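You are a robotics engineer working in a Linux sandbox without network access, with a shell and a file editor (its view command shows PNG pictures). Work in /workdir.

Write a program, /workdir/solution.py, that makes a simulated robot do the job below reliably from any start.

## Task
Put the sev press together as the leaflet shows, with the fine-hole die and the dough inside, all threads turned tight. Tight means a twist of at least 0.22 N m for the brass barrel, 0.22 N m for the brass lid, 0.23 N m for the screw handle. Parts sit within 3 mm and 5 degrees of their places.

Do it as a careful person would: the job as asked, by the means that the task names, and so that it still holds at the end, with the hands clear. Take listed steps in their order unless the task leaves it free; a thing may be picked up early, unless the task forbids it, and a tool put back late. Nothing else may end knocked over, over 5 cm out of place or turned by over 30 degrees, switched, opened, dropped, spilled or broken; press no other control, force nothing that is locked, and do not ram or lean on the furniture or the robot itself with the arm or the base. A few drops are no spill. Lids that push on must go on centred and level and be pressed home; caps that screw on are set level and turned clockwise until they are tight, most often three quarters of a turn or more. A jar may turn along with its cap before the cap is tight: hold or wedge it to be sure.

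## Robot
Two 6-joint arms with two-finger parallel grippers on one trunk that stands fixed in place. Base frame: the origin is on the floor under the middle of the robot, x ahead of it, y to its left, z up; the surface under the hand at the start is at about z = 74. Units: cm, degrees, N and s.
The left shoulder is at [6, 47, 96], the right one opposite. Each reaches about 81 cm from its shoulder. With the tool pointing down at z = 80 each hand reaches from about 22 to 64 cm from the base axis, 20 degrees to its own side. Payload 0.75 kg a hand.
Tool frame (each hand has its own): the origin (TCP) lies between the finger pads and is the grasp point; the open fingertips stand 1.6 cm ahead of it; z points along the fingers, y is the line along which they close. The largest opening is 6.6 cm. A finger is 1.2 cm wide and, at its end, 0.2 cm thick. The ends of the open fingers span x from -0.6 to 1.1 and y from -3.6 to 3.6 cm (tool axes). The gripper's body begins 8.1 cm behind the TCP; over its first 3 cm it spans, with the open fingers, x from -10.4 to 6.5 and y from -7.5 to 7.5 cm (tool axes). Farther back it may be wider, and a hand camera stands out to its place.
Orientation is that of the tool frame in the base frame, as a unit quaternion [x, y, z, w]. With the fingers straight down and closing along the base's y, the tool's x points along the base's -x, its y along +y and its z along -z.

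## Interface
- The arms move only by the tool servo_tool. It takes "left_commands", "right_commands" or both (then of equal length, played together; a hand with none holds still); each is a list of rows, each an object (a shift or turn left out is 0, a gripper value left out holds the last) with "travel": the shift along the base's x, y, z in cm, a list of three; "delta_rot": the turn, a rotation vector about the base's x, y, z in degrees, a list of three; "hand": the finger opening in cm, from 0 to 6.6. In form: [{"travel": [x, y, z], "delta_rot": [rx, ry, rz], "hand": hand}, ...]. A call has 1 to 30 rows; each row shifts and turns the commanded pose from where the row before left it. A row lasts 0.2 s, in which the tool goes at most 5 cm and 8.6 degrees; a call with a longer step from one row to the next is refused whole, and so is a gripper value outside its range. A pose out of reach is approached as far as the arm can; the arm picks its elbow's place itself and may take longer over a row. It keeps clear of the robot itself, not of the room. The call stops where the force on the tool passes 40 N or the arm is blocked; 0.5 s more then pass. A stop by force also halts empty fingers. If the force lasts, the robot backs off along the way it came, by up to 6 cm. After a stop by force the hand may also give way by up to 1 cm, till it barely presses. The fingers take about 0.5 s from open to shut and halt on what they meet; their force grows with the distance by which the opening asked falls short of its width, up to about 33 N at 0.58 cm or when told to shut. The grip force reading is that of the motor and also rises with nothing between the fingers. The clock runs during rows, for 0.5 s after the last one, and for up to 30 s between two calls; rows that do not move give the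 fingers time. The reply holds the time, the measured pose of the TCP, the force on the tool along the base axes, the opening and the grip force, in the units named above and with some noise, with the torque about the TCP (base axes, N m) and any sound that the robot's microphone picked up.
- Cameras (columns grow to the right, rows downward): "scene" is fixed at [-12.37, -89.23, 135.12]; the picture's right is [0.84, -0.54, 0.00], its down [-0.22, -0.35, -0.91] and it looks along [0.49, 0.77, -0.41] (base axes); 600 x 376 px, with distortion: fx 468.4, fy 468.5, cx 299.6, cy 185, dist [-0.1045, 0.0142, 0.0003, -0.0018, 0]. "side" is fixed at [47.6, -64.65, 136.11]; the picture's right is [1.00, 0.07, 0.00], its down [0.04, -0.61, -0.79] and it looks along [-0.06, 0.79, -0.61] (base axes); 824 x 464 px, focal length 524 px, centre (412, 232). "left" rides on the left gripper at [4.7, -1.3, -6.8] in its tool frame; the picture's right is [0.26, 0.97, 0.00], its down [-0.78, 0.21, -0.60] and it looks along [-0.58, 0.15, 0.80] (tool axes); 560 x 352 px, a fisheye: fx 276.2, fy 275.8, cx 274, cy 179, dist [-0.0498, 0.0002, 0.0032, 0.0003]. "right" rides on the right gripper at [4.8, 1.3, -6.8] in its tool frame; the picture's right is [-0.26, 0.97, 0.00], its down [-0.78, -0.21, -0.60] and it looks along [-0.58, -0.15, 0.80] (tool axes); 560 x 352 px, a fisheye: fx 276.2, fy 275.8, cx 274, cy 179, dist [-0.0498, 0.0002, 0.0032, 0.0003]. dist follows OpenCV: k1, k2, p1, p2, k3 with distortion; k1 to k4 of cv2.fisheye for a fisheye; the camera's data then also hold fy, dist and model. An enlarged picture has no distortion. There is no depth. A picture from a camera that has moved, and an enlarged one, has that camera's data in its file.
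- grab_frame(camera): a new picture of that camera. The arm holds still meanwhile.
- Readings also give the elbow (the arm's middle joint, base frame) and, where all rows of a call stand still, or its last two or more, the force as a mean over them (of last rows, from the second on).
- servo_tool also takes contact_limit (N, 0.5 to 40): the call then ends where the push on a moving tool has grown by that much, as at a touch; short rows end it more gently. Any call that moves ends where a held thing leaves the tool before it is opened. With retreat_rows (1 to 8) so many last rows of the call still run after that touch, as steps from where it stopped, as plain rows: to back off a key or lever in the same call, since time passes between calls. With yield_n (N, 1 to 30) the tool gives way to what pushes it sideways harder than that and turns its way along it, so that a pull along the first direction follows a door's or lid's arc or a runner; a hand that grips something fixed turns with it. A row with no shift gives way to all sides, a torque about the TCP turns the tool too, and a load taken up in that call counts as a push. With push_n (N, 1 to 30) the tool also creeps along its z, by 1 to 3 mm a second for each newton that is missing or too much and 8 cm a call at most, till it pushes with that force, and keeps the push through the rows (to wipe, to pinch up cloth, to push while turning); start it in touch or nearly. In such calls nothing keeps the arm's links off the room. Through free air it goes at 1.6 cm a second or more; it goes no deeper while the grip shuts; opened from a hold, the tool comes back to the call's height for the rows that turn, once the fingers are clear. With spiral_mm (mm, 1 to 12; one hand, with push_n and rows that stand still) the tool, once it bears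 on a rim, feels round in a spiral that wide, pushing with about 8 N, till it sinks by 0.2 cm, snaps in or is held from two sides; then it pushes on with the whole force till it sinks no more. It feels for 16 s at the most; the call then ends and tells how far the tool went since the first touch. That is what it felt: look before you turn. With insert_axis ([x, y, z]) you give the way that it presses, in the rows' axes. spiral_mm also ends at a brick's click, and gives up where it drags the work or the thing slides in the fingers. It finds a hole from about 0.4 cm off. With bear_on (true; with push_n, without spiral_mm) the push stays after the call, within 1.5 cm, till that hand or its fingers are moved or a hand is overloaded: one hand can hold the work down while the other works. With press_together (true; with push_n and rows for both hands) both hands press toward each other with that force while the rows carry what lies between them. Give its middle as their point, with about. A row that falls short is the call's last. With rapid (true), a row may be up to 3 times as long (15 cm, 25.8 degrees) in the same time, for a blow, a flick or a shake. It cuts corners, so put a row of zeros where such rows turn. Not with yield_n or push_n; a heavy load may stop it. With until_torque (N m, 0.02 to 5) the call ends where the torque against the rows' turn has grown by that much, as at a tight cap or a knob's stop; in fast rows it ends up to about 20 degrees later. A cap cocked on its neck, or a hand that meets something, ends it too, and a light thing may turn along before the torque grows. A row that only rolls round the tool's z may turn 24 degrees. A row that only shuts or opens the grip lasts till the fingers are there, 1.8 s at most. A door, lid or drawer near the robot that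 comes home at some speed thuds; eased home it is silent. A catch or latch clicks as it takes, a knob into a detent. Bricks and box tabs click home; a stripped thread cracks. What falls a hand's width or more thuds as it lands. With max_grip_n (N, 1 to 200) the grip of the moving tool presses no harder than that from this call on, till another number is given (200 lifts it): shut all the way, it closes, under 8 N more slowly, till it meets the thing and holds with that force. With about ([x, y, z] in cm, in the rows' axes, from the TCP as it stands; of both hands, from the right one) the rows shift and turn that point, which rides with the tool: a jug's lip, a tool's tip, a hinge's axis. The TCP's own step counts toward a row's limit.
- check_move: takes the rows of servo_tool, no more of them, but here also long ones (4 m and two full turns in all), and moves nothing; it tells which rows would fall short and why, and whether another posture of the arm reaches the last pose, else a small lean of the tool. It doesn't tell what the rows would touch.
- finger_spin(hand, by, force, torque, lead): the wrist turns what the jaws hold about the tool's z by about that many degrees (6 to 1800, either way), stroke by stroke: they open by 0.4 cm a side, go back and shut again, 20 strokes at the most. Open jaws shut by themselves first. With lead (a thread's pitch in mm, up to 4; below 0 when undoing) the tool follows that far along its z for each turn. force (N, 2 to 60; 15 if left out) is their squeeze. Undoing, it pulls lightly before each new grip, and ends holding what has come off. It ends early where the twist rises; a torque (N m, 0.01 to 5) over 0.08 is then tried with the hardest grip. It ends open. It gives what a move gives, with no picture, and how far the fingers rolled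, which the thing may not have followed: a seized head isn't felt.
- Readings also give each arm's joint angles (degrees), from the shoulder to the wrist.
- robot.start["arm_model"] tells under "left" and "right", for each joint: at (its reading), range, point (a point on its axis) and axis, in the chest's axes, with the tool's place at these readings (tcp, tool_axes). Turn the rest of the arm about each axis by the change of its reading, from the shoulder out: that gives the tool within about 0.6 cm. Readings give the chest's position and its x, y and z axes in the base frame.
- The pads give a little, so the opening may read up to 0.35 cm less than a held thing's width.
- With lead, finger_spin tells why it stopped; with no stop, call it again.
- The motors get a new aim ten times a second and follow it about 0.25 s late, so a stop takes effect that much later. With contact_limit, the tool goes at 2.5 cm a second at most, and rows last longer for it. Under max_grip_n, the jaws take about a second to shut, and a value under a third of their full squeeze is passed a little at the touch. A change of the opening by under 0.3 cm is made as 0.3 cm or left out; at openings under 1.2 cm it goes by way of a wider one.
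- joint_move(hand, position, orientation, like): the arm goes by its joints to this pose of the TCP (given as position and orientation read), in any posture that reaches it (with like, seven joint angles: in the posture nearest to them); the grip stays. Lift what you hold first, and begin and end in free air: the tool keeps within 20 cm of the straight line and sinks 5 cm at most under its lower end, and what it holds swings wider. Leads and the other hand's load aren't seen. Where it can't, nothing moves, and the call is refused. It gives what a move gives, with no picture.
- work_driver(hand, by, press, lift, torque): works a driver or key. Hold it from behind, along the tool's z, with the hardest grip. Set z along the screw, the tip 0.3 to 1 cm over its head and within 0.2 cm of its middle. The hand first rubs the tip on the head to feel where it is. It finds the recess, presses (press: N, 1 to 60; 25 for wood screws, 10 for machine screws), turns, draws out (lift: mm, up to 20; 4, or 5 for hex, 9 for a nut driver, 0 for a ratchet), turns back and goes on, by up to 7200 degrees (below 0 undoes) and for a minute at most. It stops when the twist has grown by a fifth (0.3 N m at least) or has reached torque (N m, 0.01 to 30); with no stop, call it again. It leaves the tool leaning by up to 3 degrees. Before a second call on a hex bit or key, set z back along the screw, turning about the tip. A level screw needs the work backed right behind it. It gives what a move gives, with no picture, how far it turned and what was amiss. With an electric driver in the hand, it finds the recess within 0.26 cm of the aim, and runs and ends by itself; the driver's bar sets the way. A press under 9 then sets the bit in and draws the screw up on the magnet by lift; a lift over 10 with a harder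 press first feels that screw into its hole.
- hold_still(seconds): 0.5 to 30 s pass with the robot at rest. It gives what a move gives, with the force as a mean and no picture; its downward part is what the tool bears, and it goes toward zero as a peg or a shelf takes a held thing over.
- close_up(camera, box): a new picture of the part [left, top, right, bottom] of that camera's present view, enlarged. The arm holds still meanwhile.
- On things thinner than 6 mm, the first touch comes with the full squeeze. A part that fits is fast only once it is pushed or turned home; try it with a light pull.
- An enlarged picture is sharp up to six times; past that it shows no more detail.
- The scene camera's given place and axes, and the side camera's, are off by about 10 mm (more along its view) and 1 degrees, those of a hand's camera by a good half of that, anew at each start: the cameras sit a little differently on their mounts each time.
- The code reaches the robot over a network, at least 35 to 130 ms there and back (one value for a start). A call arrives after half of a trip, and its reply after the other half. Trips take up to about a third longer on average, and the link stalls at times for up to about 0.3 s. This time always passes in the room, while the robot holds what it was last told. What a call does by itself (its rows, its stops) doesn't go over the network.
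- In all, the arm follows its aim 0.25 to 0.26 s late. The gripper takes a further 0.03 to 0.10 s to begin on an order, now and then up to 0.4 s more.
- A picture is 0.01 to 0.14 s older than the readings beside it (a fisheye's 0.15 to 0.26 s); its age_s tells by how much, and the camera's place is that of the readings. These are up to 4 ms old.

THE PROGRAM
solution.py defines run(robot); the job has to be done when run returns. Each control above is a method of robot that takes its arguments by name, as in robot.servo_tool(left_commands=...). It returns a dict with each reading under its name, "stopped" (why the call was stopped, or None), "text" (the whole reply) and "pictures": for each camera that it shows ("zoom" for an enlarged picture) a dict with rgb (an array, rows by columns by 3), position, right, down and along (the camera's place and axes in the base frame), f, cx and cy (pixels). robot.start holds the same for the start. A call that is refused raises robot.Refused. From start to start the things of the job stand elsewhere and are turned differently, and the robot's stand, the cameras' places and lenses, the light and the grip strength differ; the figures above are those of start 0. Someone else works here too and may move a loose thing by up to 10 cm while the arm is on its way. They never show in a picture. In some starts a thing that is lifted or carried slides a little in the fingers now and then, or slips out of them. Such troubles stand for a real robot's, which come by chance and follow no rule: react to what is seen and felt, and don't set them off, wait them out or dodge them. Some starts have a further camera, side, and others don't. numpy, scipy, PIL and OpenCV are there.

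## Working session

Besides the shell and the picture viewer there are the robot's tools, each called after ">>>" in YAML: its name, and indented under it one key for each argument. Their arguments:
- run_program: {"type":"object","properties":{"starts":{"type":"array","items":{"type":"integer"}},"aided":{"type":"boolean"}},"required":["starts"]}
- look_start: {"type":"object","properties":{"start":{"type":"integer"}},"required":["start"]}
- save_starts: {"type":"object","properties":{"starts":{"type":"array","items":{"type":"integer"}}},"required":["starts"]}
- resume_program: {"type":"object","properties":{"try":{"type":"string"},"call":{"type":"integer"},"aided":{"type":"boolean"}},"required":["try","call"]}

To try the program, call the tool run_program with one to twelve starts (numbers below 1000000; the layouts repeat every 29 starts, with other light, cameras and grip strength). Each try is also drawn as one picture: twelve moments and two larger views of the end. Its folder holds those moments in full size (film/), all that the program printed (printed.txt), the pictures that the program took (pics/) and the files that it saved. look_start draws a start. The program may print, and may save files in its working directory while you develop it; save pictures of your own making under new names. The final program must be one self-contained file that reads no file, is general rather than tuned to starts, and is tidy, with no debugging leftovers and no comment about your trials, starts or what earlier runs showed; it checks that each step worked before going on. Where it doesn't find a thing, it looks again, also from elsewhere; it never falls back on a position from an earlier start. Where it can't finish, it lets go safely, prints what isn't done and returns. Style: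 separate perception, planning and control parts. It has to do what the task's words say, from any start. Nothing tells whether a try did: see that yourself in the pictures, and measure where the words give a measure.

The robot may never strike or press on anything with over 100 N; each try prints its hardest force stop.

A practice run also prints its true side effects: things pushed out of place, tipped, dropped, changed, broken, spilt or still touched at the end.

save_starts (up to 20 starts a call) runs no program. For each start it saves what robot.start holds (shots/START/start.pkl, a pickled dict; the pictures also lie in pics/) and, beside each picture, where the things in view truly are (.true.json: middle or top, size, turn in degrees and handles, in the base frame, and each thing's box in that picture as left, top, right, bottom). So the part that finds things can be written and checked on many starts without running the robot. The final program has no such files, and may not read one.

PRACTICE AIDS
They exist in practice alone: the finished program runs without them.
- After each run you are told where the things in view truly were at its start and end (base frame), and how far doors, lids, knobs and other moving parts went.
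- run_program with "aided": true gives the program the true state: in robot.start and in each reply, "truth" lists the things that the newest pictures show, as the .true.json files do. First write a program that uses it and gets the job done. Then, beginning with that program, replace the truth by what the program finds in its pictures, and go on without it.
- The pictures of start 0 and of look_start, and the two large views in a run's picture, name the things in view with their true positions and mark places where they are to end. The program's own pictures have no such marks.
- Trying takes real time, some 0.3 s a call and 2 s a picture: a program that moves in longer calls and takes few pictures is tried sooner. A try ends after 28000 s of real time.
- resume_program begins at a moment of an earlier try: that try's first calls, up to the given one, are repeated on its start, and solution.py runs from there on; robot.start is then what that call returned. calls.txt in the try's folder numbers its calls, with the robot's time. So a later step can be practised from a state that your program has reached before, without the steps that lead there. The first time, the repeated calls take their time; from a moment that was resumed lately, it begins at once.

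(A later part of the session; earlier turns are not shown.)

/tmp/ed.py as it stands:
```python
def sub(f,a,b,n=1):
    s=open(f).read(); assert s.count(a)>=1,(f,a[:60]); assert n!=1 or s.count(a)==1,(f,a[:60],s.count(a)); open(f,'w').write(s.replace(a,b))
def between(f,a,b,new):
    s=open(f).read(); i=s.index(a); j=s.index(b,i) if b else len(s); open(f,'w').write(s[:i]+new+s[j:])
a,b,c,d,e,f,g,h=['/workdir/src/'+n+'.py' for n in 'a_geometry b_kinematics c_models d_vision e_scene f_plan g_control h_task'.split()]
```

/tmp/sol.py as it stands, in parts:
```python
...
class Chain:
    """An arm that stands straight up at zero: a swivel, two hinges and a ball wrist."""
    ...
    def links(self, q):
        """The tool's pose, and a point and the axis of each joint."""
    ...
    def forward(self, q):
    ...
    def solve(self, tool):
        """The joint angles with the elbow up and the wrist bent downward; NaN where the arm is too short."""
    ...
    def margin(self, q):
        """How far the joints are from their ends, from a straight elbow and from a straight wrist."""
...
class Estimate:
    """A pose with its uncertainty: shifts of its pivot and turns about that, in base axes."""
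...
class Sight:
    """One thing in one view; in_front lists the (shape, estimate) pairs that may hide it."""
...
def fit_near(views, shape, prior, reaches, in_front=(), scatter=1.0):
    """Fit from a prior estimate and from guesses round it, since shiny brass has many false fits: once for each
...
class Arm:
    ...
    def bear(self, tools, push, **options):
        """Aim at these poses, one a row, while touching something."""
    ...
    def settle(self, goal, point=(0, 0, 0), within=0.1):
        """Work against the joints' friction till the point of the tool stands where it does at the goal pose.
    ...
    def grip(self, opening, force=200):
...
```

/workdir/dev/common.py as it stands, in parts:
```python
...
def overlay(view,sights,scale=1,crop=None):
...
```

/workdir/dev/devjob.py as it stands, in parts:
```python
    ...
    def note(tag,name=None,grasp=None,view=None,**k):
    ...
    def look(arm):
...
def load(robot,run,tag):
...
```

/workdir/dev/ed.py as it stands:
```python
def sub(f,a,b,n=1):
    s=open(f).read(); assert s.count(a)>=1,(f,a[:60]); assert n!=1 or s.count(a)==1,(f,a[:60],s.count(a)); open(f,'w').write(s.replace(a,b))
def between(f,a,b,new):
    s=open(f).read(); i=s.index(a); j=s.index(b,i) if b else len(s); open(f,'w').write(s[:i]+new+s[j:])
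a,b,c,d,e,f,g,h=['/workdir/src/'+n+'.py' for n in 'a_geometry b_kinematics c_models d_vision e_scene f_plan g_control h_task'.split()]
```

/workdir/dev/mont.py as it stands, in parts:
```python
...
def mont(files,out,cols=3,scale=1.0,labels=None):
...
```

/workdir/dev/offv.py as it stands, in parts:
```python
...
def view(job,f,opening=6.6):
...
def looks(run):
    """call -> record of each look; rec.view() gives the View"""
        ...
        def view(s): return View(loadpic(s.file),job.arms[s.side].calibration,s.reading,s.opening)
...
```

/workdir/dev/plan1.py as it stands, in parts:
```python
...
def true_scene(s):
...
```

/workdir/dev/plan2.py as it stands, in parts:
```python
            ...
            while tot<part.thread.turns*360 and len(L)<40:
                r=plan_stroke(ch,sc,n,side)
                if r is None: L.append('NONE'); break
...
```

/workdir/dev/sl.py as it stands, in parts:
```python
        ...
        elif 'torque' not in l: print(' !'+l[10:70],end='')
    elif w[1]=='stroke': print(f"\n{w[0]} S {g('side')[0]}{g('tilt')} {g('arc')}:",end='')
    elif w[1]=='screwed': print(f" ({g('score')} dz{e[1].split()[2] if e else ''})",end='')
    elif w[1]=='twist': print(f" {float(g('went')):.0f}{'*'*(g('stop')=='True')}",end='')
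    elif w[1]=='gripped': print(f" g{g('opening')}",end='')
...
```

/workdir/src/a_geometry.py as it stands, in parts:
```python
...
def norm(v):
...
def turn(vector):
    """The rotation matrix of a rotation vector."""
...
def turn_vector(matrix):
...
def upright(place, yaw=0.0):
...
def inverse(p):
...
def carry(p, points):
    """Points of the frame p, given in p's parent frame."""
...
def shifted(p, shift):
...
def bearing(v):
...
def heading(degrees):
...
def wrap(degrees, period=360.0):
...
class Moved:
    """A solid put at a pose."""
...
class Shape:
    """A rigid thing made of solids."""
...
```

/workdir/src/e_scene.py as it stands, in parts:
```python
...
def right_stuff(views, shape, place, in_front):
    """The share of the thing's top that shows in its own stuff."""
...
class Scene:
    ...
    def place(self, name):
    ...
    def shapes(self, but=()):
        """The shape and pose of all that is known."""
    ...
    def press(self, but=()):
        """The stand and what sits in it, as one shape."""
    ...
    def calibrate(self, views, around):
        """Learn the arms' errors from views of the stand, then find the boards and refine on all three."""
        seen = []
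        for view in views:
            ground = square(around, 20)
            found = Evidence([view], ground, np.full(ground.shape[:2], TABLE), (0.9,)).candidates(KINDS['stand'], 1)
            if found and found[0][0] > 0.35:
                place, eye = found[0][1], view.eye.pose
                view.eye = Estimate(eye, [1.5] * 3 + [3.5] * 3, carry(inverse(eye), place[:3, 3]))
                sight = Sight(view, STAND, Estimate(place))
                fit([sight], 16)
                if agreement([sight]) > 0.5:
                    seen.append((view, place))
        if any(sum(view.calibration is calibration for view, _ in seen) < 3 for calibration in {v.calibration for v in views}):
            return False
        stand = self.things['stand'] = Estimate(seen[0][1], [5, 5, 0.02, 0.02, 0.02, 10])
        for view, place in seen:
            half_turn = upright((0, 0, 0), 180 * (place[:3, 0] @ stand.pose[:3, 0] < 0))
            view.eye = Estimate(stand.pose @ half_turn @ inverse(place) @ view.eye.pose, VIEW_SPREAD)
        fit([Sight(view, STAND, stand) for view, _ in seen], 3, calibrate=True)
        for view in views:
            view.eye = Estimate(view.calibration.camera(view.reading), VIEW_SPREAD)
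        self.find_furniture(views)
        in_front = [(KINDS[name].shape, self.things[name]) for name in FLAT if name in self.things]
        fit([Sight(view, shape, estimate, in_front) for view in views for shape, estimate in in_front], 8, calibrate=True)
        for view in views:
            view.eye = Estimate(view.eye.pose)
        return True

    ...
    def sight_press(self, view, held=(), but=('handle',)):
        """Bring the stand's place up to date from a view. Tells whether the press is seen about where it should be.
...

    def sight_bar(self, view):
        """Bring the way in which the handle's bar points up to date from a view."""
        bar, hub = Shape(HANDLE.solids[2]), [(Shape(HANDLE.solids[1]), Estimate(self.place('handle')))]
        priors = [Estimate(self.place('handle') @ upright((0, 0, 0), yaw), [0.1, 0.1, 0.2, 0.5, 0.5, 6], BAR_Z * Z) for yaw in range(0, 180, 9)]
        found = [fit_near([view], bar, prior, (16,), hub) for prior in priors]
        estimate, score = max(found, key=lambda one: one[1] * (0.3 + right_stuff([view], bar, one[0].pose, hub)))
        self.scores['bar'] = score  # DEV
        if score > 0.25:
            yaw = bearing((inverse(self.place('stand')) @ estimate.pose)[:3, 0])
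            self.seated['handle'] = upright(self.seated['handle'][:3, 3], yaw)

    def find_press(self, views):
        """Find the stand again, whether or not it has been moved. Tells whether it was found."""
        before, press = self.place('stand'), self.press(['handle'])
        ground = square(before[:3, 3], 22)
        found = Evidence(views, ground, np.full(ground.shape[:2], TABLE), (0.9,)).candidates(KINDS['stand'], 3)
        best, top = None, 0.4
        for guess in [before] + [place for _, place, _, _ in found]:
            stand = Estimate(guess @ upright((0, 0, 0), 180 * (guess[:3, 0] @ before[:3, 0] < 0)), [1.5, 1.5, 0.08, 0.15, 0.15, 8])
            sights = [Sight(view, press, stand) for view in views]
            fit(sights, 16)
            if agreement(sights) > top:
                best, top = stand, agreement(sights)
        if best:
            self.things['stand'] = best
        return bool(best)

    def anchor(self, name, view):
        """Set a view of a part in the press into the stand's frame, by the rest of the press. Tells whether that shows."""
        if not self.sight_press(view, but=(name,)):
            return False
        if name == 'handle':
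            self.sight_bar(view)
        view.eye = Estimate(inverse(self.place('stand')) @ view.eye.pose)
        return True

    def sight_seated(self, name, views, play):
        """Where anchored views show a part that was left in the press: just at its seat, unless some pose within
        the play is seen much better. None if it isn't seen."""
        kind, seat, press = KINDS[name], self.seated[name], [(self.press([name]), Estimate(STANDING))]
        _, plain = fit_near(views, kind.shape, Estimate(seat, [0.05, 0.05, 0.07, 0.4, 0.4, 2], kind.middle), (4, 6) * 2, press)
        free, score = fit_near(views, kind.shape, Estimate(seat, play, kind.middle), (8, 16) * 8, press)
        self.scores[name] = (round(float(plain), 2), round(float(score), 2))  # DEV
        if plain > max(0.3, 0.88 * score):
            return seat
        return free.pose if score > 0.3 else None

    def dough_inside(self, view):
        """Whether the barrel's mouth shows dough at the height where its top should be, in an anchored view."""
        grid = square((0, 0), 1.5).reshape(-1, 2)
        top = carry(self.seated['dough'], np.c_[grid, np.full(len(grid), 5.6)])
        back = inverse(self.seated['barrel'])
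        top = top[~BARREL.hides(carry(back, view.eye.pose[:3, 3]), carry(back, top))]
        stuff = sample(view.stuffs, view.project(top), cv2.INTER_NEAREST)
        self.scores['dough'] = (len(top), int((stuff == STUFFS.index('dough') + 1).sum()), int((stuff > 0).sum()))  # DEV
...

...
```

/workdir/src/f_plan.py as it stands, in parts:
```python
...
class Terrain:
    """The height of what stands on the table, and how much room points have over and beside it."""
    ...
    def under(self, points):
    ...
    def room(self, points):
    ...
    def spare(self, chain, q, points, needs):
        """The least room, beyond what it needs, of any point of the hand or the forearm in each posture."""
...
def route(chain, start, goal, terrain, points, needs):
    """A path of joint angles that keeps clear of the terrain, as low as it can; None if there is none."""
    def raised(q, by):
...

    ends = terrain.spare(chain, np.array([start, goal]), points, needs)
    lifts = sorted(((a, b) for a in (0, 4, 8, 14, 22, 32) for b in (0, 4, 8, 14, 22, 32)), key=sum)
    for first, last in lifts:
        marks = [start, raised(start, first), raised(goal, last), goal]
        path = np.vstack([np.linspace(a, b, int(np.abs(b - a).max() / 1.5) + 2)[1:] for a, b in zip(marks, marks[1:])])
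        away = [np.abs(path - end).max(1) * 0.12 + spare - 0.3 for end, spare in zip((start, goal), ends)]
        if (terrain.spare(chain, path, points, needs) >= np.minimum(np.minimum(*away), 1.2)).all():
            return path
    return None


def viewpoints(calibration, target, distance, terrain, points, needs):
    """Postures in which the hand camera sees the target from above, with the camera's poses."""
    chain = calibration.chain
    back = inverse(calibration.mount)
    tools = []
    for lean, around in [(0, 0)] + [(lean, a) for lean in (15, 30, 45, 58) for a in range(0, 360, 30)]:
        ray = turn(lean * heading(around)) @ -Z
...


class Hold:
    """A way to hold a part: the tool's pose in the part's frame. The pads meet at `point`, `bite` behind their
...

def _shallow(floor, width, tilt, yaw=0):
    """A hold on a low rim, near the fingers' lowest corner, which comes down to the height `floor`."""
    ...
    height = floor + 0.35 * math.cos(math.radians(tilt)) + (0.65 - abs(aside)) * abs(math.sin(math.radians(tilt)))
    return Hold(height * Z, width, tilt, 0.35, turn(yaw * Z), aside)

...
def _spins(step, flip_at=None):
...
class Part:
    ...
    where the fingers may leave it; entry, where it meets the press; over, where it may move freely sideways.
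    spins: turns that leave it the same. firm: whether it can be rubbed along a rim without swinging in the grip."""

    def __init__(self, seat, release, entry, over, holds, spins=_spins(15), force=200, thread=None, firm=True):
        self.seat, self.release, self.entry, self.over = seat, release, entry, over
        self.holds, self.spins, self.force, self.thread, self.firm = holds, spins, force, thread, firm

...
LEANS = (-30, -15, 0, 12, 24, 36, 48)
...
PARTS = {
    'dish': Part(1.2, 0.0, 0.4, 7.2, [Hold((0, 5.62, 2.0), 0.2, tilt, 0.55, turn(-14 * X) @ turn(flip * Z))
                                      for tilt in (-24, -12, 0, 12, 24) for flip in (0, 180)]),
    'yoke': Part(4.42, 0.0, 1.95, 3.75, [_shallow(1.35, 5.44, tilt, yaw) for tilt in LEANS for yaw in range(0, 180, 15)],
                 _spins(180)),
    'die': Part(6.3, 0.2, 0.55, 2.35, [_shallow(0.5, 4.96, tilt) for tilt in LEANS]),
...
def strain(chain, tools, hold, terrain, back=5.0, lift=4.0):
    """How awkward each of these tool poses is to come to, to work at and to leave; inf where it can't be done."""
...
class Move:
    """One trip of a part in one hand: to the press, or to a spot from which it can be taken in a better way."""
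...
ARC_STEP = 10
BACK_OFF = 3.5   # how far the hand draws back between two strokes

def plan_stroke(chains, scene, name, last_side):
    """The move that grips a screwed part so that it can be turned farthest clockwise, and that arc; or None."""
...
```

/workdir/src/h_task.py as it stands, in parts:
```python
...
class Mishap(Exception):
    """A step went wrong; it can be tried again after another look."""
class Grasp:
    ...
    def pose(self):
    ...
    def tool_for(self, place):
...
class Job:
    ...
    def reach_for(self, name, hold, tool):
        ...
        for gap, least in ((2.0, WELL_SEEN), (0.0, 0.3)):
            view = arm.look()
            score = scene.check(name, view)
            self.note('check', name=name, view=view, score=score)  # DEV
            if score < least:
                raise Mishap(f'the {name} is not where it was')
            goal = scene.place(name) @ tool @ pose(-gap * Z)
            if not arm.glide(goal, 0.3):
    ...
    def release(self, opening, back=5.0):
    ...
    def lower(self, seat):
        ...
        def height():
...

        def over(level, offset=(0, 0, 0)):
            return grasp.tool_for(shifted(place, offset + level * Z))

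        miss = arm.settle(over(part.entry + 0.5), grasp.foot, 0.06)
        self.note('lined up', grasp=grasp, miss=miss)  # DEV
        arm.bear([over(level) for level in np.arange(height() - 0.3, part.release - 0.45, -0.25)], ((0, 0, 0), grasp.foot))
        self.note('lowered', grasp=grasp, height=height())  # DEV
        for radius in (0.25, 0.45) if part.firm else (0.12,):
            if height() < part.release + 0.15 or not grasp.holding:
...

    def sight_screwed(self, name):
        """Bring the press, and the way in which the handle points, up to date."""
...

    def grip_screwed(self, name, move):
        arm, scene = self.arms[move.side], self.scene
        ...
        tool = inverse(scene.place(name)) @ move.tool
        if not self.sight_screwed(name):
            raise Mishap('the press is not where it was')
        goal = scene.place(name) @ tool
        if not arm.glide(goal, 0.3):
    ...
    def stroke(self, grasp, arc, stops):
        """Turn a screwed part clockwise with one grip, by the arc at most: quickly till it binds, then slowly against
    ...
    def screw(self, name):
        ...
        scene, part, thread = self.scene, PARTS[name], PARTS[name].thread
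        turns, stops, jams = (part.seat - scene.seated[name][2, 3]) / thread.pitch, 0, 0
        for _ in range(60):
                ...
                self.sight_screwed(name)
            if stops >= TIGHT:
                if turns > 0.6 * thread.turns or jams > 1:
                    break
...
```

```bash
cd /workdir/dev && cat > t1.py <<'EOF'
from offv import *
for f in sorted(glob.glob('/workdir/runs/037*/dump*.pkl')):
    ch,a,b,H,(pts,needs)=pickle.load(open(f,'rb')); T=Terrain([]); T.height=H
    T.grown=np.stack([cv2.dilate(H,cv2.getStructuringElement(cv2.MORPH_ELLIPSE,(2*round(r/T.CELL)+1,)*2)) for r in T.ROOMS],-1)
    print(f[14:],a,b,len(pts))
    if not np.isfinite(b).all(): continue
    ends=T.spare(ch,np.array([a,b]),pts,needs); print('  ends',ends,ch.forward(a)[:3,3],ch.forward(b)[:3,3])
    def raised(q, by):
        tool = ch.forward(q); wrist = ch.links(q - by * np.eye(6)[1])[1][3]
        lifted = ch.solve(pose(wrist + ch.hand * tool[:3, 2], tool[:3, :3]))
        return lifted if ch.margin(lifted) > -4 and np.abs(lifted - q).max() < 70 else q - by * np.eye(6)[1]
    for first,last in ((14,14),(32,32)):
        marks=[a,raised(a,first),raised(b,last),b]
        path=np.vstack([np.linspace(x,y,int(np.abs(y-x).max()/1.5)+2)[1:] for x,y in zip(marks,marks[1:])])
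        away=[np.abs(path-e).max(1)*.12+s-.3 for e,s in zip((a,b),ends)]; sp=T.spare(ch,path,pts,needs); d=sp-np.minimum(np.minimum(*away),1.2); i=d.argmin()
        w=carry(ch.forward(path[i]),pts); k=(T.room(w)-needs).argmin(); print('  ',first,i,len(path),f'{d[i]:.2f} {sp[i]:.2f}',pts[k],w[k],T.under(w[k]))
EOF
timeout 100 python t1.py
```

```text
037_start0/dump0320.pkl [  0.67 -22.16 116.38  -0.08  85.98  -0.57] [ 50.92  50.09  60.64  11.32  34.28 161.76] 500
  ends [2. 1.] [ 30.02  46.74 103.84] [46.14 -5.95 83.9 ]
   14 126 131 -0.20 1.00 [-11.5  -2.8  -8.6] [41.39  8.52 89.43] 76.802826
   32 152 157 -0.20 1.00 [-11.5  -2.8  -8.6] [41.35  8.51 89.63] 77.62578
037_start0/dump0376.pkl [ 51.2   47.56  32.94 -21.74 106.29 -87.59] [ 52.63  48.65  60.98  13.02  49.09 148.56] 500
  ends [2. 1.] [44.82 10.03 98.31] [40.96 -4.41 83.02]
   14 180 184 -0.20 1.00 [-11.5  -2.8  -8.6] [40.3  10.28 90.18] 77.91386
   32 203 207 -0.15 1.05 [-11.5  -2.8  -8.6] [40.26 10.27 90.33] 77.91386
037_start14/dump0517.pkl [ 34.4   50.22  17.69  25.74 109.65 -81.16] [ 61.72  38.62  59.28 -32.95  87.33 -71.41] 500
  ends [2.   1.55] [ 46.6   -9.29 103.66] [40.05 -6.6  94.88]
   14 59 62 -0.48 0.72 [ 1.18 -3.3   0.5 ] [42.83 -5.77 97.96] 76.111595
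   32 83 86 -0.48 0.72 [ 1.18 -3.3   0.5 ] [42.87 -5.82 98.11] 76.111595
037_start25/dump0142.pkl [ -0.14 -22.26 116.37   0.26  86.5    0.69] [   7.12   32.35  118.11  113.     39.74 -122.99] 500
  ends [2.   0.71] [ 29.84 -46.96 103.9 ] [ 51.95 -29.4   81.17]
   14 88 93 -0.32 0.80 [ 0.9 -3.3  1.6] [ 54.2  -30.75  80.86] 74.9742
   32 106 111 -0.36 0.77 [ 1.02 -3.3   1.1 ] [ 53.8  -30.87  81.13] 74.97418
037_start25/dump0619.pkl [42.71 49.96 67.51  1.58 39.73 -3.06] [ 25.72  25.75 112.95  39.54  36.35 -95.75] 624
  ends [0.  0.8] [50.69 -5.26 78.5 ] [ 40.52 -21.99  79.8 ]
   14 1 75 -0.04 0.00 [-1.82  7.5  -8.1 ] [44.31 -1.06 89.31] 76.227196
   32 1 92 -0.05 0.00 [-1.82  7.5  -8.1 ] [44.3  -1.06 89.42] 76.227196
037_start9/dump0205.pkl [  1.   -23.21 116.16  -0.22  86.67  -0.39] [ -20.35   32.62  113.32   88.36   41.82 -102.57] 500
  ends [2.   0.77] [ 29.74 -46.68 104.39] [ 53.77 -50.53  80.65]
   14 76 79 -0.04 0.78 [ 1.02 -3.3   1.1 ] [ 54.67 -52.75  79.31] 74.0
   32 93 96 -0.02 0.80 [ 0.9 -3.3  1.6] [ 55.13 -52.42  79.32] 74.0
```

```bash
cd /workdir/dev && cat > t2.py <<'EOF'
from offv import *
L=looks('037_start14'); ims=[]
cs=[c for c in L if 468<=c<=472 or 508<=c<=513 or 590<=c<=596 or 730<=c<=734 or 860<=c<=875]
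for c in cs:
    r=L[c]; v=r.view(); sc=r.scene; q=r.reading+r.off[:6]
    ok=sc.sight_press(v); s=sc.scores['stand']; p=sc.place('stand')
    sc.sight_bar(v); t=r.T['screw handle']['yaw']-r.T['press stand']['yaw']
    print(c,q,f'{s:.2f}',p[:3,3],f"bar {sc.scores['bar']:.2f} {wrap(bearing(sc.seated['handle'][:3,0])-t,180):.0f} true {t%180}")
    ims.append(overlay(v,[Sight(v,sc.press(),Estimate(p))]))
mont(ims[:6],'/tmp/m.png',3,0.9)
EOF
timeout 200 python t2.py
```

```text
469 [ 54.09  45.74  30.97 -24.93 101.65  83.88] 0.64 [46.45 -8.14 74.  ] bar 0.76 0 true 50.0
472 [ 33.82  50.14  22.    25.14 106.05 -82.86] 0.32 [46.45 -8.14 74.  ] bar 0.50 39 true 50.0
510 [ 54.07  46.92  28.37 -25.13 102.84  82.92] 0.58 [46.31 -8.13 74.  ] bar 0.79 -1 true 31.0
513 [ 34.25  50.65  20.97  25.31 107.69 -82.58] 0.28 [46.31 -8.13 74.  ] bar 0.34 59 true 31.0
596 [ 53.12  54.25  15.6  -26.12 109.96  78.1 ] 0.14 [45.81 -7.64 73.99] bar 0.52 0 true 67.0
732 [ 55.5   52.27  16.9  -27.66 110.4   80.88] 0.21 [46.23 -7.89 73.98] bar 0.28 -15 true 81.0
734 [ 53.13  37.33  49.25 -22.72  87.38  72.67] 0.32 [46.23 -7.89 73.98] bar 0.66 -1 true 81.0
864 [ 49.09  44.36  31.45 -12.33 100.45  70.74] 0.51 [46.39 -8.16 74.05] bar 0.55 -0 true 81.0
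866 [48.07 40.16 39.85 -9.38 93.55 52.01] 0.65 [46.34 -8.17 74.03] bar 0.66 -1 true 81.0
874 [ 49.16  44.02  31.41 -12.84  99.98  70.4 ] 0.51 [46.41 -8.13 74.05] bar 0.61 -0 true 81.0
```

View /tmp/m.png

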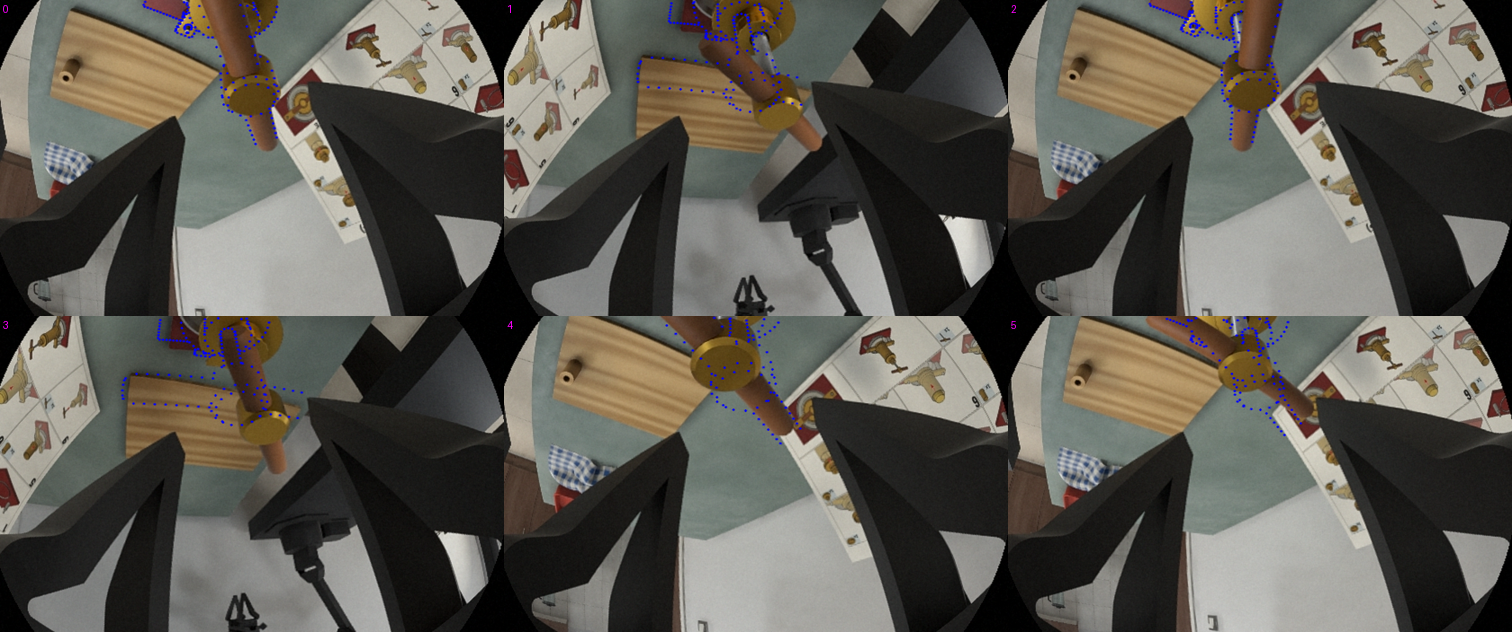

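```bash
cd /workdir/dev && cat > t2.py <<'EOF'
from offv import *
L=looks('037_start2')
for c in (537,599,706,721):
    r=L[c]; print(c,r.reading+r.off[:6],r.scene.place('stand')[:3,3], r.T['press stand']['centre'])
    sc=r.scene; ch={h:a.chain for h,a in r.job.arms.items()}
    m,arc=plan_stroke(ch,sc,'handle',r.side); print('   ',m.side,m.hold.tilt,arc,ch[m.side].solve(m.tool),ch[m.side].solve(m.tool@pose(-3.5*Z)),ch[m.side].low,ch[m.side].high)
EOF
timeout 200 python t2.py; sed -n '535,541p' ../runs/037_start2/calls.txt; grep -n "TEXT" ../runs/037_start2/log.txt | cut -c1-220 | head -5
```

```text
537 [ 49.36  25.62  66.17   9.93  66.55 -23.84] [40.46 -0.99 73.97] [40.3, -1.2, 77.2]
    right -24 90 [ 50.2   29.25  66.36   9.55  62.18 -23.94] [ 49.6   25.75  65.96   9.49  66.11 -23.89] [-170.  -99.    7. -170. -100. -170.] [170.  65. 173. 170. 121. 170.]
599 [ 49.54  24.93  68.     9.56  64.71 -22.7 ] [40.48 -0.97 73.98] [40.3, -1.2, 77.2]
    right -24 90 [ 50.38  29.24  66.74   9.02  61.61 -22.54] [ 49.81  25.69  66.43   8.96  65.51 -22.5 ] [-170.  -99.    7. -170. -100. -170.] [170.  65. 173. 170. 121. 170.]
706 [ 61.19  34.87  51.43 -17.38  77.15  46.23] [40.26 -1.38 74.  ] [40.3, -1.2, 77.2]
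    left -24 100 [ 60.3   37.76  52.74 -17.4   72.64  47.33] [ 61.4   35.13  51.26 -17.38  76.9   47.14] [-170.  -99.    7. -170. -100. -170.] [170.  65. 173. 170. 121. 170.]
721 [ 61.38  34.84  51.98 -17.73  76.31  46.72] [40.37 -1.22 74.  ] [40.3, -1.2, 77.2]
    left -24 100 [ 60.22  37.3   53.59 -17.59  72.18  47.61] [ 61.34  34.63  52.15 -17.57  76.43  47.43] [-170.  -99.    7. -170. -100. -170.] [170.  65. 173. 170. 121. 170.]
535 945.4 s servo_tool
536 949.3 s servo_tool
537 949.4 s grab_frame
538 950.5 s servo_tool
539 951.2 s servo_tool
540 953.0 s servo_tool
541 953.8 s servo_tool
86:   TEXT 242 ['stopped in row 26 (right hand): the torque grew by the amount asked; the commanded pose is now the measured one']
88:   TEXT 244 ['stopped in row 15 (right hand): the torque grew by the amount asked; the commanded pose is now the measured one']
90:   TEXT 246 ['stopped in row 3 (right hand): the torque grew by the amount asked; the commanded pose is now the measured one']
161:   TEXT 422 ['stopped in row 16 (right hand): the torque grew by the amount asked; the commanded pose is now the measured one']
166:   TEXT 438 ['stopped in row 10 (right hand): the torque grew by the amount asked; the commanded pose is now the measured one']
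```

```bash
cd /workdir/dev && python - <<'EOF'
from ed import *
# route: graded clearance
between(f,"    ends = terrain.spare(chain, np.array([start, goal])","def viewpoints",'''    ends = terrain.spare(chain, np.array([start, goal]), points, needs)
    best, least = None, np.inf
    for first, last in sorted(itertools.product((0, 4, 8, 14, 22, 32), repeat=2), key=sum):
        marks = [start, raised(start, first), raised(goal, last), goal]
        path = np.vstack([np.linspace(a, b, int(np.abs(b - a).max() / 1.5) + 2)[1:] for a, b in zip(marks, marks[1:])])
        spare = terrain.spare(chain, path, points, needs)
        away = np.array([np.abs(path - end).max(1) for end in (start, goal)])
        wanted, needed = (np.minimum((away * gain + ends[:, None] - 0.3).min(0), most) for gain, most in ((0.12, 1.2), (0.02, 0.3)))
        lack = np.maximum(wanted - spare, 0).sum()
        if lack == 0:
            return path
        if lack < least - 0.3 and (spare >= needed).all():
            best, least = path, lack
    return best


''')
sub(f,'"""A path of joint angles that keeps clear of the terrain, as low as it can; None if there is none."""','"""A path of joint angles that keeps well clear of the terrain, as low as it can; else the one with the most room;\n    None if none is clear."""')
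# yoke holds and spiral
sub(f,'''    return Hold(height * Z, width, tilt, 0.35, turn(yaw * Z), aside)''','''    return Hold(height * Z, width, tilt, 0.35, turn(yaw * Z), aside, dislike)''')
sub(f,"def _shallow(floor, width, tilt, yaw=0):","def _shallow(floor, width, tilt, yaw=0, dislike=0.0):")
sub(f,"""[_shallow(1.35, 5.44, tilt, yaw) for tilt in LEANS for yaw in range(0, 180, 15)],
                 _spins(180)),""","""[_shallow(1.35, 5.44, tilt, yaw, abs(yaw - 90) / 75) for tilt in LEANS
                                         for yaw in range(0, 180, 15)], _spins(180), pinned=True),""")
sub(f,"thread=None, firm=True):","thread=None, firm=True, pinned=False):")
sub(f,"self.thread, self.firm = holds, spins, force, thread, firm","self.thread = holds, spins, force, thread\n        self.firm, self.pinned = firm, pinned")
sub(f,"without swinging in the grip.\"\"\"","without swinging in the grip.\n    pinned: whether it goes on the stand's pins.\"\"\"")
between(f,"def plan_stroke(",None,'''def plan_stroke(chains, scene, name, last_side, slipping):
    """The move that grips a screwed part so that it can be turned farthest clockwise, and that arc; or None.
    Where the pads are slipping on the handle's hub, the stroke has to bring them up against its bar."""
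    holds, terrain = PARTS[name].thread.holds, Terrain(scene.shapes([name]))
    tools = (scene.place(name) @ _spins(ARC_STEP))[:, None] @ np.array([hold.tool for hold in holds])
    lead = -wrap(np.arange(0, 360, ARC_STEP), 180)[:, None] * (name == 'handle')
    tilts = np.abs([hold.tilt for hold in holds])
    allowed = np.abs(lead - 5) <= np.interp(tilts, (24, 72), (25, 5))
    best, top = None, -np.inf
    for side, chain in chains.items():
        cost, q = strain(chain, tools, holds[0], terrain, BACK_OFF, 0.5), chain.solve(tools)
        passable = np.isfinite(cost + np.roll(cost, 1, 0)) & (np.abs(q - np.roll(q, 1, 0)).max(-1) < 3 * ARC_STEP)
        going = np.cumprod([np.roll(passable, step, 0) for step in range(30)], axis=0)
        gains = going * [np.roll(1 - 0.3 * np.minimum(cost, 3), step, 0) for step in range(30)]
        arcs = ARC_STEP * going.sum(0)
        worth = gains.sum(0) / 4 - tilts / 50 - np.abs(lead) / 40 - np.minimum(cost, 3) / 2 - 1.5 * (side != last_side)
        worth -= slipping * np.maximum(60 - arcs - lead, 0)
        worth[~allowed | (arcs < 2 * ARC_STEP)] = -np.inf
        yaw, hold = np.unravel_index(worth.argmax(), worth.shape)
        if worth[yaw, hold] > top:
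            top, best = worth[yaw, hold], (Move(side, holds[hold], tools[yaw, hold]), arcs[yaw, hold])
            best[0].lead = lead[yaw, 0]  # DEV
    return best
''')
# handle sighting
between(e,"    def sight_bar(self","    def find_press",'''    def sight_handle(self, view, play):
        """Bring up to date how the handle points in the lid, and, within the play, where they stand.
        Gives by how much it is turned from where it was thought to be, or None if it isn't seen."""
        place, bar = self.place('handle'), Shape(HANDLE.solids[2])
        shape = Shape(*HANDLE.solids, Moved(LID.solids[0], inverse(place) @ self.place('lid')))
        priors = [Estimate(place @ upright((0, 0, 0), yaw), [play, play, 0.2, 0.3, 0.3, 12], BAR_Z * Z) for yaw in range(-90, 90, 15)]
        found = [fit_near([view], shape, prior, (24, 12, 32)) for prior in priors]
        estimate, _ = max(found, key=lambda one: one[1] * (0.3 + right_stuff([view], bar, one[0].pose, [(HANDLE, one[0])])))
        estimate, score = fit_near([view], shape, Estimate(estimate.pose, [play / 3, play / 3, 0.15, 0.3, 0.3, 4], BAR_Z * Z), (8, 12) * 3)
        self.scores['bar'] = score  # DEV
        if score < WELL_SEEN:
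            return None
        spin = wrap(bearing((inverse(place) @ estimate.pose)[:3, 0]), 180)
        self.seated['handle'] = self.seated['handle'] @ upright((0, 0, 0), spin)
        self.things['stand'] = Estimate(shifted(self.place('stand'), (estimate.centre - carry(place, BAR_Z * Z)) * [1, 1, 0]))
        return spin

''')
sub(e,'''        if name == 'handle':
            self.sight_bar(view)
        view.eye = Estimate(inverse(self.place('stand')) @ view.eye.pose)
''','''        stand = self.things['stand']
        if name == 'handle':
            self.sight_handle(view, 0.2)
        self.things['stand'], view.eye = stand, Estimate(inverse(stand.pose) @ view.eye.pose)
''')
between(e,"        self.scores[name] = (round(float(plain)","    def dough_inside",'''        if max(plain, score) < 0.45:
            wide, better = fit_near(views, kind.shape, Estimate(seat, np.multiply(play, (4, 4, 2, 3, 3, 7)), kind.middle), (16, 32) * 30, press)
            if better > score + 0.08:
                free, score = wide, better
        self.scores[name] = (round(float(plain), 2), round(float(score), 2))  # DEV
        if plain > max(WELL_SEEN, 0.88 * score):
            return seat
        return free.pose if score > WELL_SEEN else None

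''')
between(h,'    def sight_screwed(self','    def grip_screwed','')
sub(h,'''        if not self.sight_screwed(name):
            raise Mishap('the press is not where it was')
        goal = scene.place(name) @ tool''','''        view = arm.look()
        seen = scene.sight_handle(view, 0.6) is not None if name == 'handle' else scene.sight_press(view)
        self.note('screwed', name=name, view=view, score=scene.scores['bar' if name == 'handle' else 'stand'])  # DEV
        if not seen:
            raise Mishap('the press is not where it was')
        goal = scene.place(name) @ tool''')
between(h,"        turns, stops, jams = (part.seat","            if stops >= TIGHT:\n                if turns",'''        turns, stops, jams, slipping = (part.seat - scene.seated[name][2, 3]) / thread.pitch, 0, 0, False
        for _ in range(60):
            planned = plan_stroke(self.chains, scene, name, self.active and self.active.side, slipping)
            if planned is None:
                raise Mishap(f'the {name} can not be reached for turning')
            move, arc = planned
            self.note('stroke', side=move.side, tilt=move.hold.tilt, arc=arc, lead=move.lead, turns=turns)  # DEV
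            gone, stops = self.stroke(self.grip_screwed(name, move), arc, stops)
            self.release(move.hold.opening, BACK_OFF)
            scene.seated[name] = upright(part.height(turns + gone / 360) * Z, bearing(scene.seated[name][:3, 0]) - gone)
            if name == 'handle':
                slip = scene.sight_handle(self.active.look(), 0.6) or 0
                self.note('slip', slip=slip, score=scene.scores['bar'])  # DEV
                gone, slipping = gone - slip, slip > 8 or stops > 0
            turns += gone / 360
''')
# lowering
between(h,"        def over(level, offset=(0, 0, 0)):","        for radius in",'''        def over(level, offset=(0, 0, 0), yaw=0):
            return grasp.tool_for(shifted(place, offset + level * Z) @ upright((0, 0, 0), yaw))

        miss = arm.settle(over(part.entry + 0.5), grasp.foot, 0.06)
        self.note('lined up', grasp=grasp, miss=miss)  # DEV
        levels = np.arange(height() - 0.3, part.release - 0.45, -0.25)
        if part.pinned:
            swing = np.minimum(np.linspace(0, 2, 27), np.linspace(6, 0, 27)).clip(0, 1)
            spiral = [over(part.entry - 0.1 - 0.025 * i, 0.22 * s * heading(30 * i), 1.5 * s * math.sin(0.85 * i)) for i, s in enumerate(swing)]
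            arm.bear([over(part.entry + 0.25), over(part.entry + 0.05), *spiral], ((0, 0, 0), grasp.foot), rest=0)
            levels = levels[levels < part.entry - 0.8]
        arm.bear([over(level) for level in levels], ((0, 0, 0), grasp.foot))
        self.note('lowered', grasp=grasp, height=height())  # DEV
''')
sub(h,"        miss = arm.settle(over(part.entry + 0.5), grasp.foot, 0.06)\n        self.note('lined up', grasp=grasp, miss=miss)  # DEV","        arm.settle(over(part.entry + 0.5), grasp.foot, 0.06)\n        self.note('lined up', grasp=grasp)  # DEV")
sub('/workdir/dev/sl.py',"""    elif w[1]=='twist'""","""    elif w[1]=='slip': print(f" slip{float(g('slip')):.0f}({g('score')})",end='')
    elif w[1]=='twist'""")
sub('/workdir/dev/sl.py',"""{g('arc')}:",end='')""","""{g('arc')}+{g('lead')}:",end='')""")
sub('/workdir/dev/plan2.py',"plan_stroke(ch,sc,n,side)","plan_stroke(ch,sc,n,side,False)")
EOF
cat > t2.py <<'EOF'
from offv import *
import time
for run in ('037_start14','037_start25','037_start0','037_start9'):
  L=looks(run); cs=[int(l.split()[0]) for l in open(f'/workdir/runs/{run}/log.txt') if ' screwed ' in l and 'handle' in l][:34]; out=[]
  for c in cs:
    r=L[c]; v=r.view(); sc=r.scene; q=r.reading+r.off[:6]; p0=sc.place('stand')[:3,3].copy(); t0=time.time()
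    ok=sc.sight_handle(v,0.6); t=r.T['screw handle']['yaw']-r.T['press stand']['yaw']
    out.append(f"q{q[2]:.0f} {sc.scores['bar']:.2f} {wrap(bearing(sc.seated['handle'][:3,0])-t,180):.0f} d{norm(sc.place('stand')[:3,3]-p0):.1f}")
  print(run,' | '.join(out),f'{time.time()-t0:.1f}s',flush=True)
EOF
timeout 560 python t2.py &
cat > t1.py <<'EOF'
from plan1 import *
st=pickle.load(open('/workdir/shots/0/start.pkl','rb')); ch={h:Chain(st,h) for h in('left','right')}
for s in range(29):
    sc=true_scene(s)
    for n,part in PARTS.items(): del sc.things[n]; sc.seated[n]=pose(part.seat*Z)
    o=[]
    for y in range(0,180,20):
        sc.seated['handle']=upright(15.65*Z,y); r=plan_stroke(ch,sc,'handle','right',True)
        if r is None or r[1]+r[0].lead<60: o.append(f'{y}:'+('none' if r is None else f'{r[0].side[0]}{r[0].hold.tilt} {r[1]}+{r[0].lead:.0f}'))
    if o: print(s,sc.place('stand')[:2,3],*o,flush=True)
EOF
timeout 560 python t1.py; wait
```

```text
1 [50.7 -5.9] 60:l-48 50+-0 120:r-48 50+-0
3 [48.5  8. ] 160:r-48 50+-0
4 [48.6  5.1] 140:r-48 50+-0
15 [50.2 14.3] 0:l-12 50+-20 20:l-12 70+-20
19 [56.  -0.4] 20:l-72 30+-0 40:l-72 40+10 60:l-48 50+-0 120:r-60 40+-0 140:r-48 50+-0
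21 [51.7 -3.1] 60:l-48 50+-0
26 [56.8  0.6] 20:r-72 40+10 40:l-72 40+-0 60:l-48 40+-0 120:r-72 30+-0 140:r-72 40+10 160:r-48 50+-0
037_start14 q64 0.77 0 d0.1 | q31 0.70 1 d0.1 | q22 0.28 0 d0.0 | q61 0.70 0 d0.1 | q50 0.74 0 d0.1 | q28 0.66 -0 d0.2 | q21 0.22 -1 d0.0 | q63 0.69 -1 d0.1 | q62 0.62 -1 d0.2 | q62 0.61 -0 d0.0 | q24 0.66 0 d0.8 | q39 0.69 -2 d0.8 | q26 0.66 -0 d0.8 | q35 0.65 -1 d0.6 | q31 0.67 0 d0.2 | q49 0.68 -0 d0.1 | q24 0.65 1 d1.0 | q31 0.61 -1 d0.2 | q16 0.38 1 d0.0 | q51 0.66 -2 d0.6 | q25 0.66 -0 d0.7 | q31 0.61 -1 d0.2 | q20 0.67 1 d0.7 | q52 0.64 -2 d1.3 | q24 0.64 1 d1.0 | q34 0.59 -1 d0.7 | q16 0.16 0 d0.0 | q52 0.70 -1 d0.2 | q23 0.66 0 d0.8 | q34 0.61 -1 d0.6 | q23 0.69 0 d0.9 | q51 0.68 -1 d0.4 | q27 0.65 -1 d0.4 | q31 0.64 -1 d0.3 0.8s
037_start25 q30 0.67 0 d0.1 | q19 0.73 -0 d0.1 | q49 0.24 -1 d0.0 | q35 0.75 1 d0.9 | q23 0.65 -1 d0.1 | q28 0.67 -1 d0.1 | q55 0.74 -1 d0.0 | q37 0.75 -0 d0.0 | q55 0.71 -0 d0.0 | q37 0.73 -1 d0.0 | q31 0.67 -1 d0.1 | q33 0.70 -1 d0.1 | q57 0.75 -1 d0.0 | q29 0.74 -0 d0.0 | q51 0.74 -1 d0.0 | q28 0.73 -0 d0.0 | q25 0.72 -1 d0.1 | q25 0.74 -0 d0.1 | q55 0.72 -1 d0.0 | q38 0.75 -0 d0.0 | q57 0.66 -1 d0.3 | q27 0.65 -0 d0.1 | q53 0.68 -0 d0.2 | q22 0.78 -0 d0.1 | q52 0.74 -1 d0.1 | q32 0.73 -1 d0.1 | q20 0.72 -1 d0.2 | q27 0.75 0 d0.1 | q56 0.73 0 d0.0 | q39 0.73 0 d0.0 | q57 0.67 -0 d0.2 | q31 0.66 -1 d0.1 | q53 0.67 -1 d0.1 | q23 0.77 0 d0.1 0.9s
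037_start0 q36 0.61 0 d0.2 | q39 0.70 0 d0.1 | q36 0.58 0 d0.1 | q28 0.60 1 d0.2 | q33 0.57 1 d0.1 | q29 0.63 0 d0.1 | q34 0.60 0 d0.1 | q31 0.58 1 d0.2 | q35 0.61 1 d0.1 | q27 0.61 0 d0.1 | q33 0.59 1 d0.1 | q28 0.60 1 d0.2 | q35 0.56 1 d0.1 | q33 0.62 -0 d0.2 | q36 0.57 0 d0.1 | q38 0.63 -0 d0.2 1.0s
037_start9 q64 0.74 -0 d0.1 | q34 0.68 -1 d0.1 | q40 0.75 -0 d0.1 | q17 0.77 -0 d0.1 | q63 0.59 -1 d0.2 | q30 0.68 -0 d0.3 | q60 0.70 -0 d0.1 | q25 0.81 0 d0.2 | q68 0.61 -0 d0.1 | q29 0.67 -0 d0.2 | q42 0.69 -0 d0.1 | q23 0.75 -1 d0.2 | q65 0.59 -1 d0.2 | q35 0.66 0 d0.2 | q58 0.76 0 d0.1 | q36 0.77 0 d0.2 | q69 0.62 -0 d0.1 | q33 0.68 -0 d0.2 | q40 0.75 0 d0.0 | q27 0.76 -1 d0.1 | q64 0.59 -1 d0.2 | q22 0.70 0 d0.2 | q66 0.66 0 d0.2 | q34 0.79 -0 d0.1 | q69 0.60 -1 d0.1 | q30 0.66 -0 d0.2 | q63 0.67 -0 d0.1 | q27 0.75 -1 d0.2 | q70 0.61 -1 d0.0 | q20 0.65 -0 d0.1 | q46 0.66 -0 d0.2 | q22 0.75 -1 d0.1 | q66 0.60 -1 d0.2 | q30 0.70 0 d0.1 0.9s
```

```bash
cd /workdir/dev && python - <<'EOF'
from ed import *
between(e,"        priors = [Estimate(place @ upright((0, 0, 0), yaw), [play","        spin = wrap(bearing",'''        for wide in (play, 2.5 * play):
            priors = [Estimate(place @ upright((0, 0, 0), yaw), [wide, wide, 0.2, 0.3, 0.3, 12], BAR_Z * Z) for yaw in range(-90, 90, 15)]
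            found = [fit_near([view], shape, prior, (24, 12, 32) * round(wide / play) ** 2) for prior in priors]
            rough, _ = max(found, key=lambda one: one[1] * (0.3 + right_stuff([view], bar, one[0].pose, [(HANDLE, one[0])])))
            estimate, score = fit_near([view], shape, Estimate(rough.pose, [wide / 3, wide / 3, 0.15, 0.3, 0.3, 4], BAR_Z * Z), (8, 12) * 3)
            self.scores['bar'] = score  # DEV
            if score > 0.48:
                break
        if score < WELL_SEEN:
            return None
''')
EOF
cat > t2.py <<'EOF'
from offv import *
import time
ims=[]
for run,ix in (('037_start14',(2,6,18,26)),('037_start25',(2,))):
  L=looks(run); cs=[int(l.split()[0]) for l in open(f'/workdir/runs/{run}/log.txt') if ' screwed ' in l and 'handle' in l][:34]; out=[]
  for c in [cs[i] for i in ix]:
    r=L[c]; v=r.view(); sc=r.scene; q=r.reading+r.off[:6]; p0=sc.place('stand')[:3,3].copy(); t0=time.time()
    ok=sc.sight_handle(v,0.6); t=r.T['screw handle']['yaw']-r.T['press stand']['yaw']
    out.append(f"q{q[2]:.0f} {sc.scores['bar']:.2f} {wrap(bearing(sc.seated['handle'][:3,0])-t,180):.0f} d{sc.place('stand')[:3,3]-p0}")
    ims.append(overlay(v,[Sight(v,sc.press(),Estimate(sc.place('stand')))]))
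  print(run,' | '.join(out),f'{time.time()-t0:.1f}s',flush=True)
mont(ims,'/tmp/m.png',3,.8)
EOF
timeout 560 python t2.py
```

```text
037_start14 q22 0.30 0 d[0. 0. 0.] | q21 0.20 -1 d[0. 0. 0.] | q16 0.72 0 d[-1.16  0.41  0.  ] | q16 0.16 0 d[0. 0. 0.] 3.9s
037_start25 q49 0.68 -0 d[-0.4   0.46  0.  ] 4.0s
```

View /tmp/m.png

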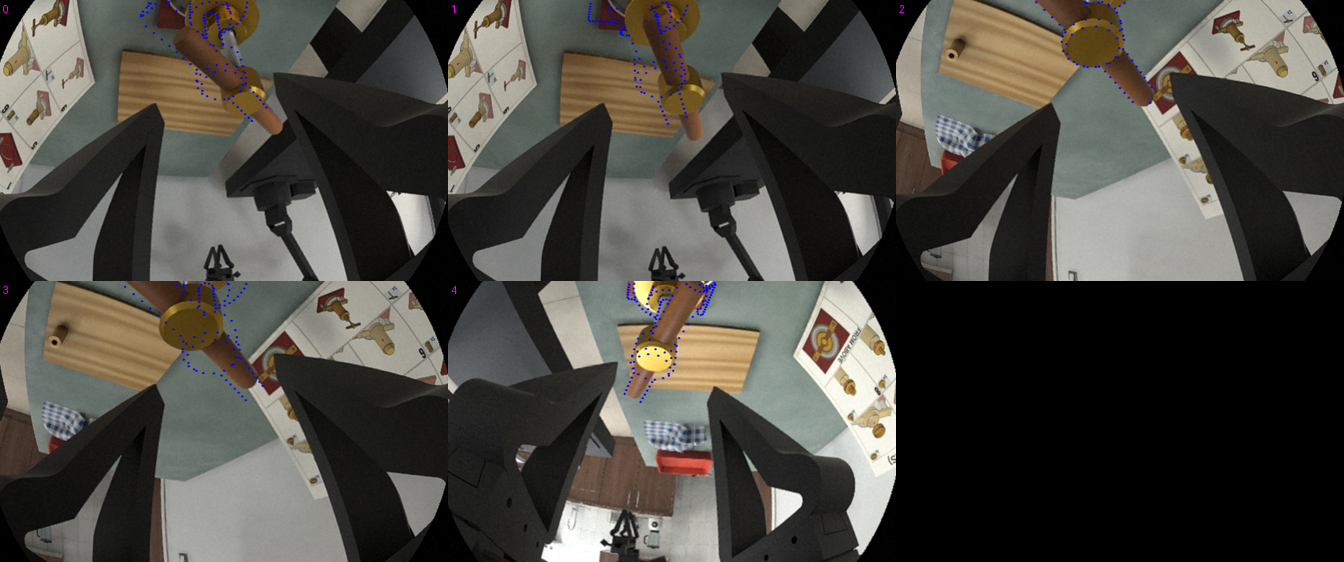

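```bash
cd /workdir/dev && cat > t2.py <<'EOF'
from offv import *
import time
run='037_start14'
L=looks(run); cs=[int(l.split()[0]) for l in open(f'/workdir/runs/{run}/log.txt') if ' screwed ' in l and 'handle' in l][:34]
ref=None
for i in (0,3,1,2,6,10,12,16,18,22,26,24):
    r=L[cs[i]]; v=r.view(); sc=r.scene; q=r.reading+r.off[:6]
    if ref is None: sc.sight_press(v); ref=sc.things['stand']
    sc.things['stand']=ref; sc.seated['handle']=upright(sc.seated['handle'][:3,3],r.T['screw handle']['yaw']-r.T['press stand']['yaw'])
    S=Shape(*sc.press().solids,Moved(BARREL_BOARD.solids[0],inverse(ref.pose)@sc.place('barrel board')))
    e,s=fit_near([v],S,Estimate(ref.pose,[1,1,.6,1.5,1.5,3],22*Z),(32,16,24)*30)
    e,s=fit_near([v],S,Estimate(e.pose,[.3,.3,.3,1,1,1],22*Z),(8,12)*5)
    cam=ref.pose@inverse(e.pose)@v.eye.pose; ch=v.calibration.chain
    tq=ch.solve(cam@inverse(v.eye.pose)@v.tool)
    print(q.round(0),f'{s:.2f}','camshift',cam[:3,3]-v.eye.pose[:3,3],turn_vector(cam@inverse(v.eye.pose)),'dq',tq-q,flush=True)
print(r.off)
EOF
timeout 560 python t2.py
```

```text
[ 51.  27.  64. -18.  73.  48.] 0.80 camshift [ 0.01 -0.16 -0.05] [ 0.34 -0.05  0.13] dq [-0.18 -0.46  0.86  0.2  -0.76 -0.08]
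[ 51.  29.  61. -19.  75.  50.] 0.75 camshift [ 0.02 -0.14 -0.03] [ 0.28 -0.04  0.1 ] dq [-0.16 -0.39  0.71  0.16 -0.63 -0.07]
[ 54.  46.  31. -25. 102.  84.] 0.78 camshift [-0.15 -0.09  0.08] [ 0.35 -0.14  0.03] dq [ 0.05 -1.2   2.1   0.19 -1.13  0.57]
[ 34.  50.  22.  25. 106. -83.] 0.63 camshift [ 1.37 -1.05 -0.04] [-0.2   0.19 -1.78] dq [-1.68   nan   nan   nan   nan   nan]
[ 34.  51.  21.  25. 108. -83.] 0.65 camshift [ 1.57 -1.03 -0.01] [-0.38  0.05 -1.31] dq [-1.72   nan   nan   nan   nan   nan]
[ 54.  49.  24. -26. 105.  77.] 0.78 camshift [ 0.67 -0.37  0.13] [ 0.29  0.07 -0.47] dq [-0.84  0.94 -2.09  0.14  0.74 -0.7 ]
[ 49.  47.  26. -12. 104.  76.] 0.75 camshift [ 0.76 -0.42  0.06] [ 0.23  0.02 -0.78] dq [-0.92  1.1  -2.21  0.13  0.91 -0.29]
[ 55.  50.  24. -26. 106.  85.] 0.76 camshift [ 0.86 -0.41  0.03] [ 0.21  0.01 -0.79] dq [-0.98  1.67 -3.31 -0.04  1.27 -0.8 ]
[ 53.  54.  16. -26. 110.  78.] 0.78 camshift [ 1.79 -0.76  0.13] [ 0.31  0.01 -1.52] dq [-1.96   nan   nan   nan   nan   nan]
[ 56.  50.  20. -27. 109.  81.] 0.78 camshift [ 1.31 -0.67  0.18] [ 0.44 -0.06 -1.18] dq [-1.55   nan   nan   nan   nan   nan]
[ 53.  54.  16. -26. 109.  80.] 0.77 camshift [ 1.79 -0.81  0.07] [ 0.32  0.02 -1.46] dq [-1.98   nan   nan   nan   nan   nan]
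[ 52.  51.  24. -24. 105.  85.] 0.74 camshift [ 0.93 -0.56  0.05] [ 0.31 -0.01 -0.9 ] dq [-1.14  0.99 -2.03  0.11  0.64 -0.5 ]
[-0.37  0.2  -0.41  0.91 -3.53  0.71  0.09  0.34  1.14 -0.58  0.58  0.25]
```

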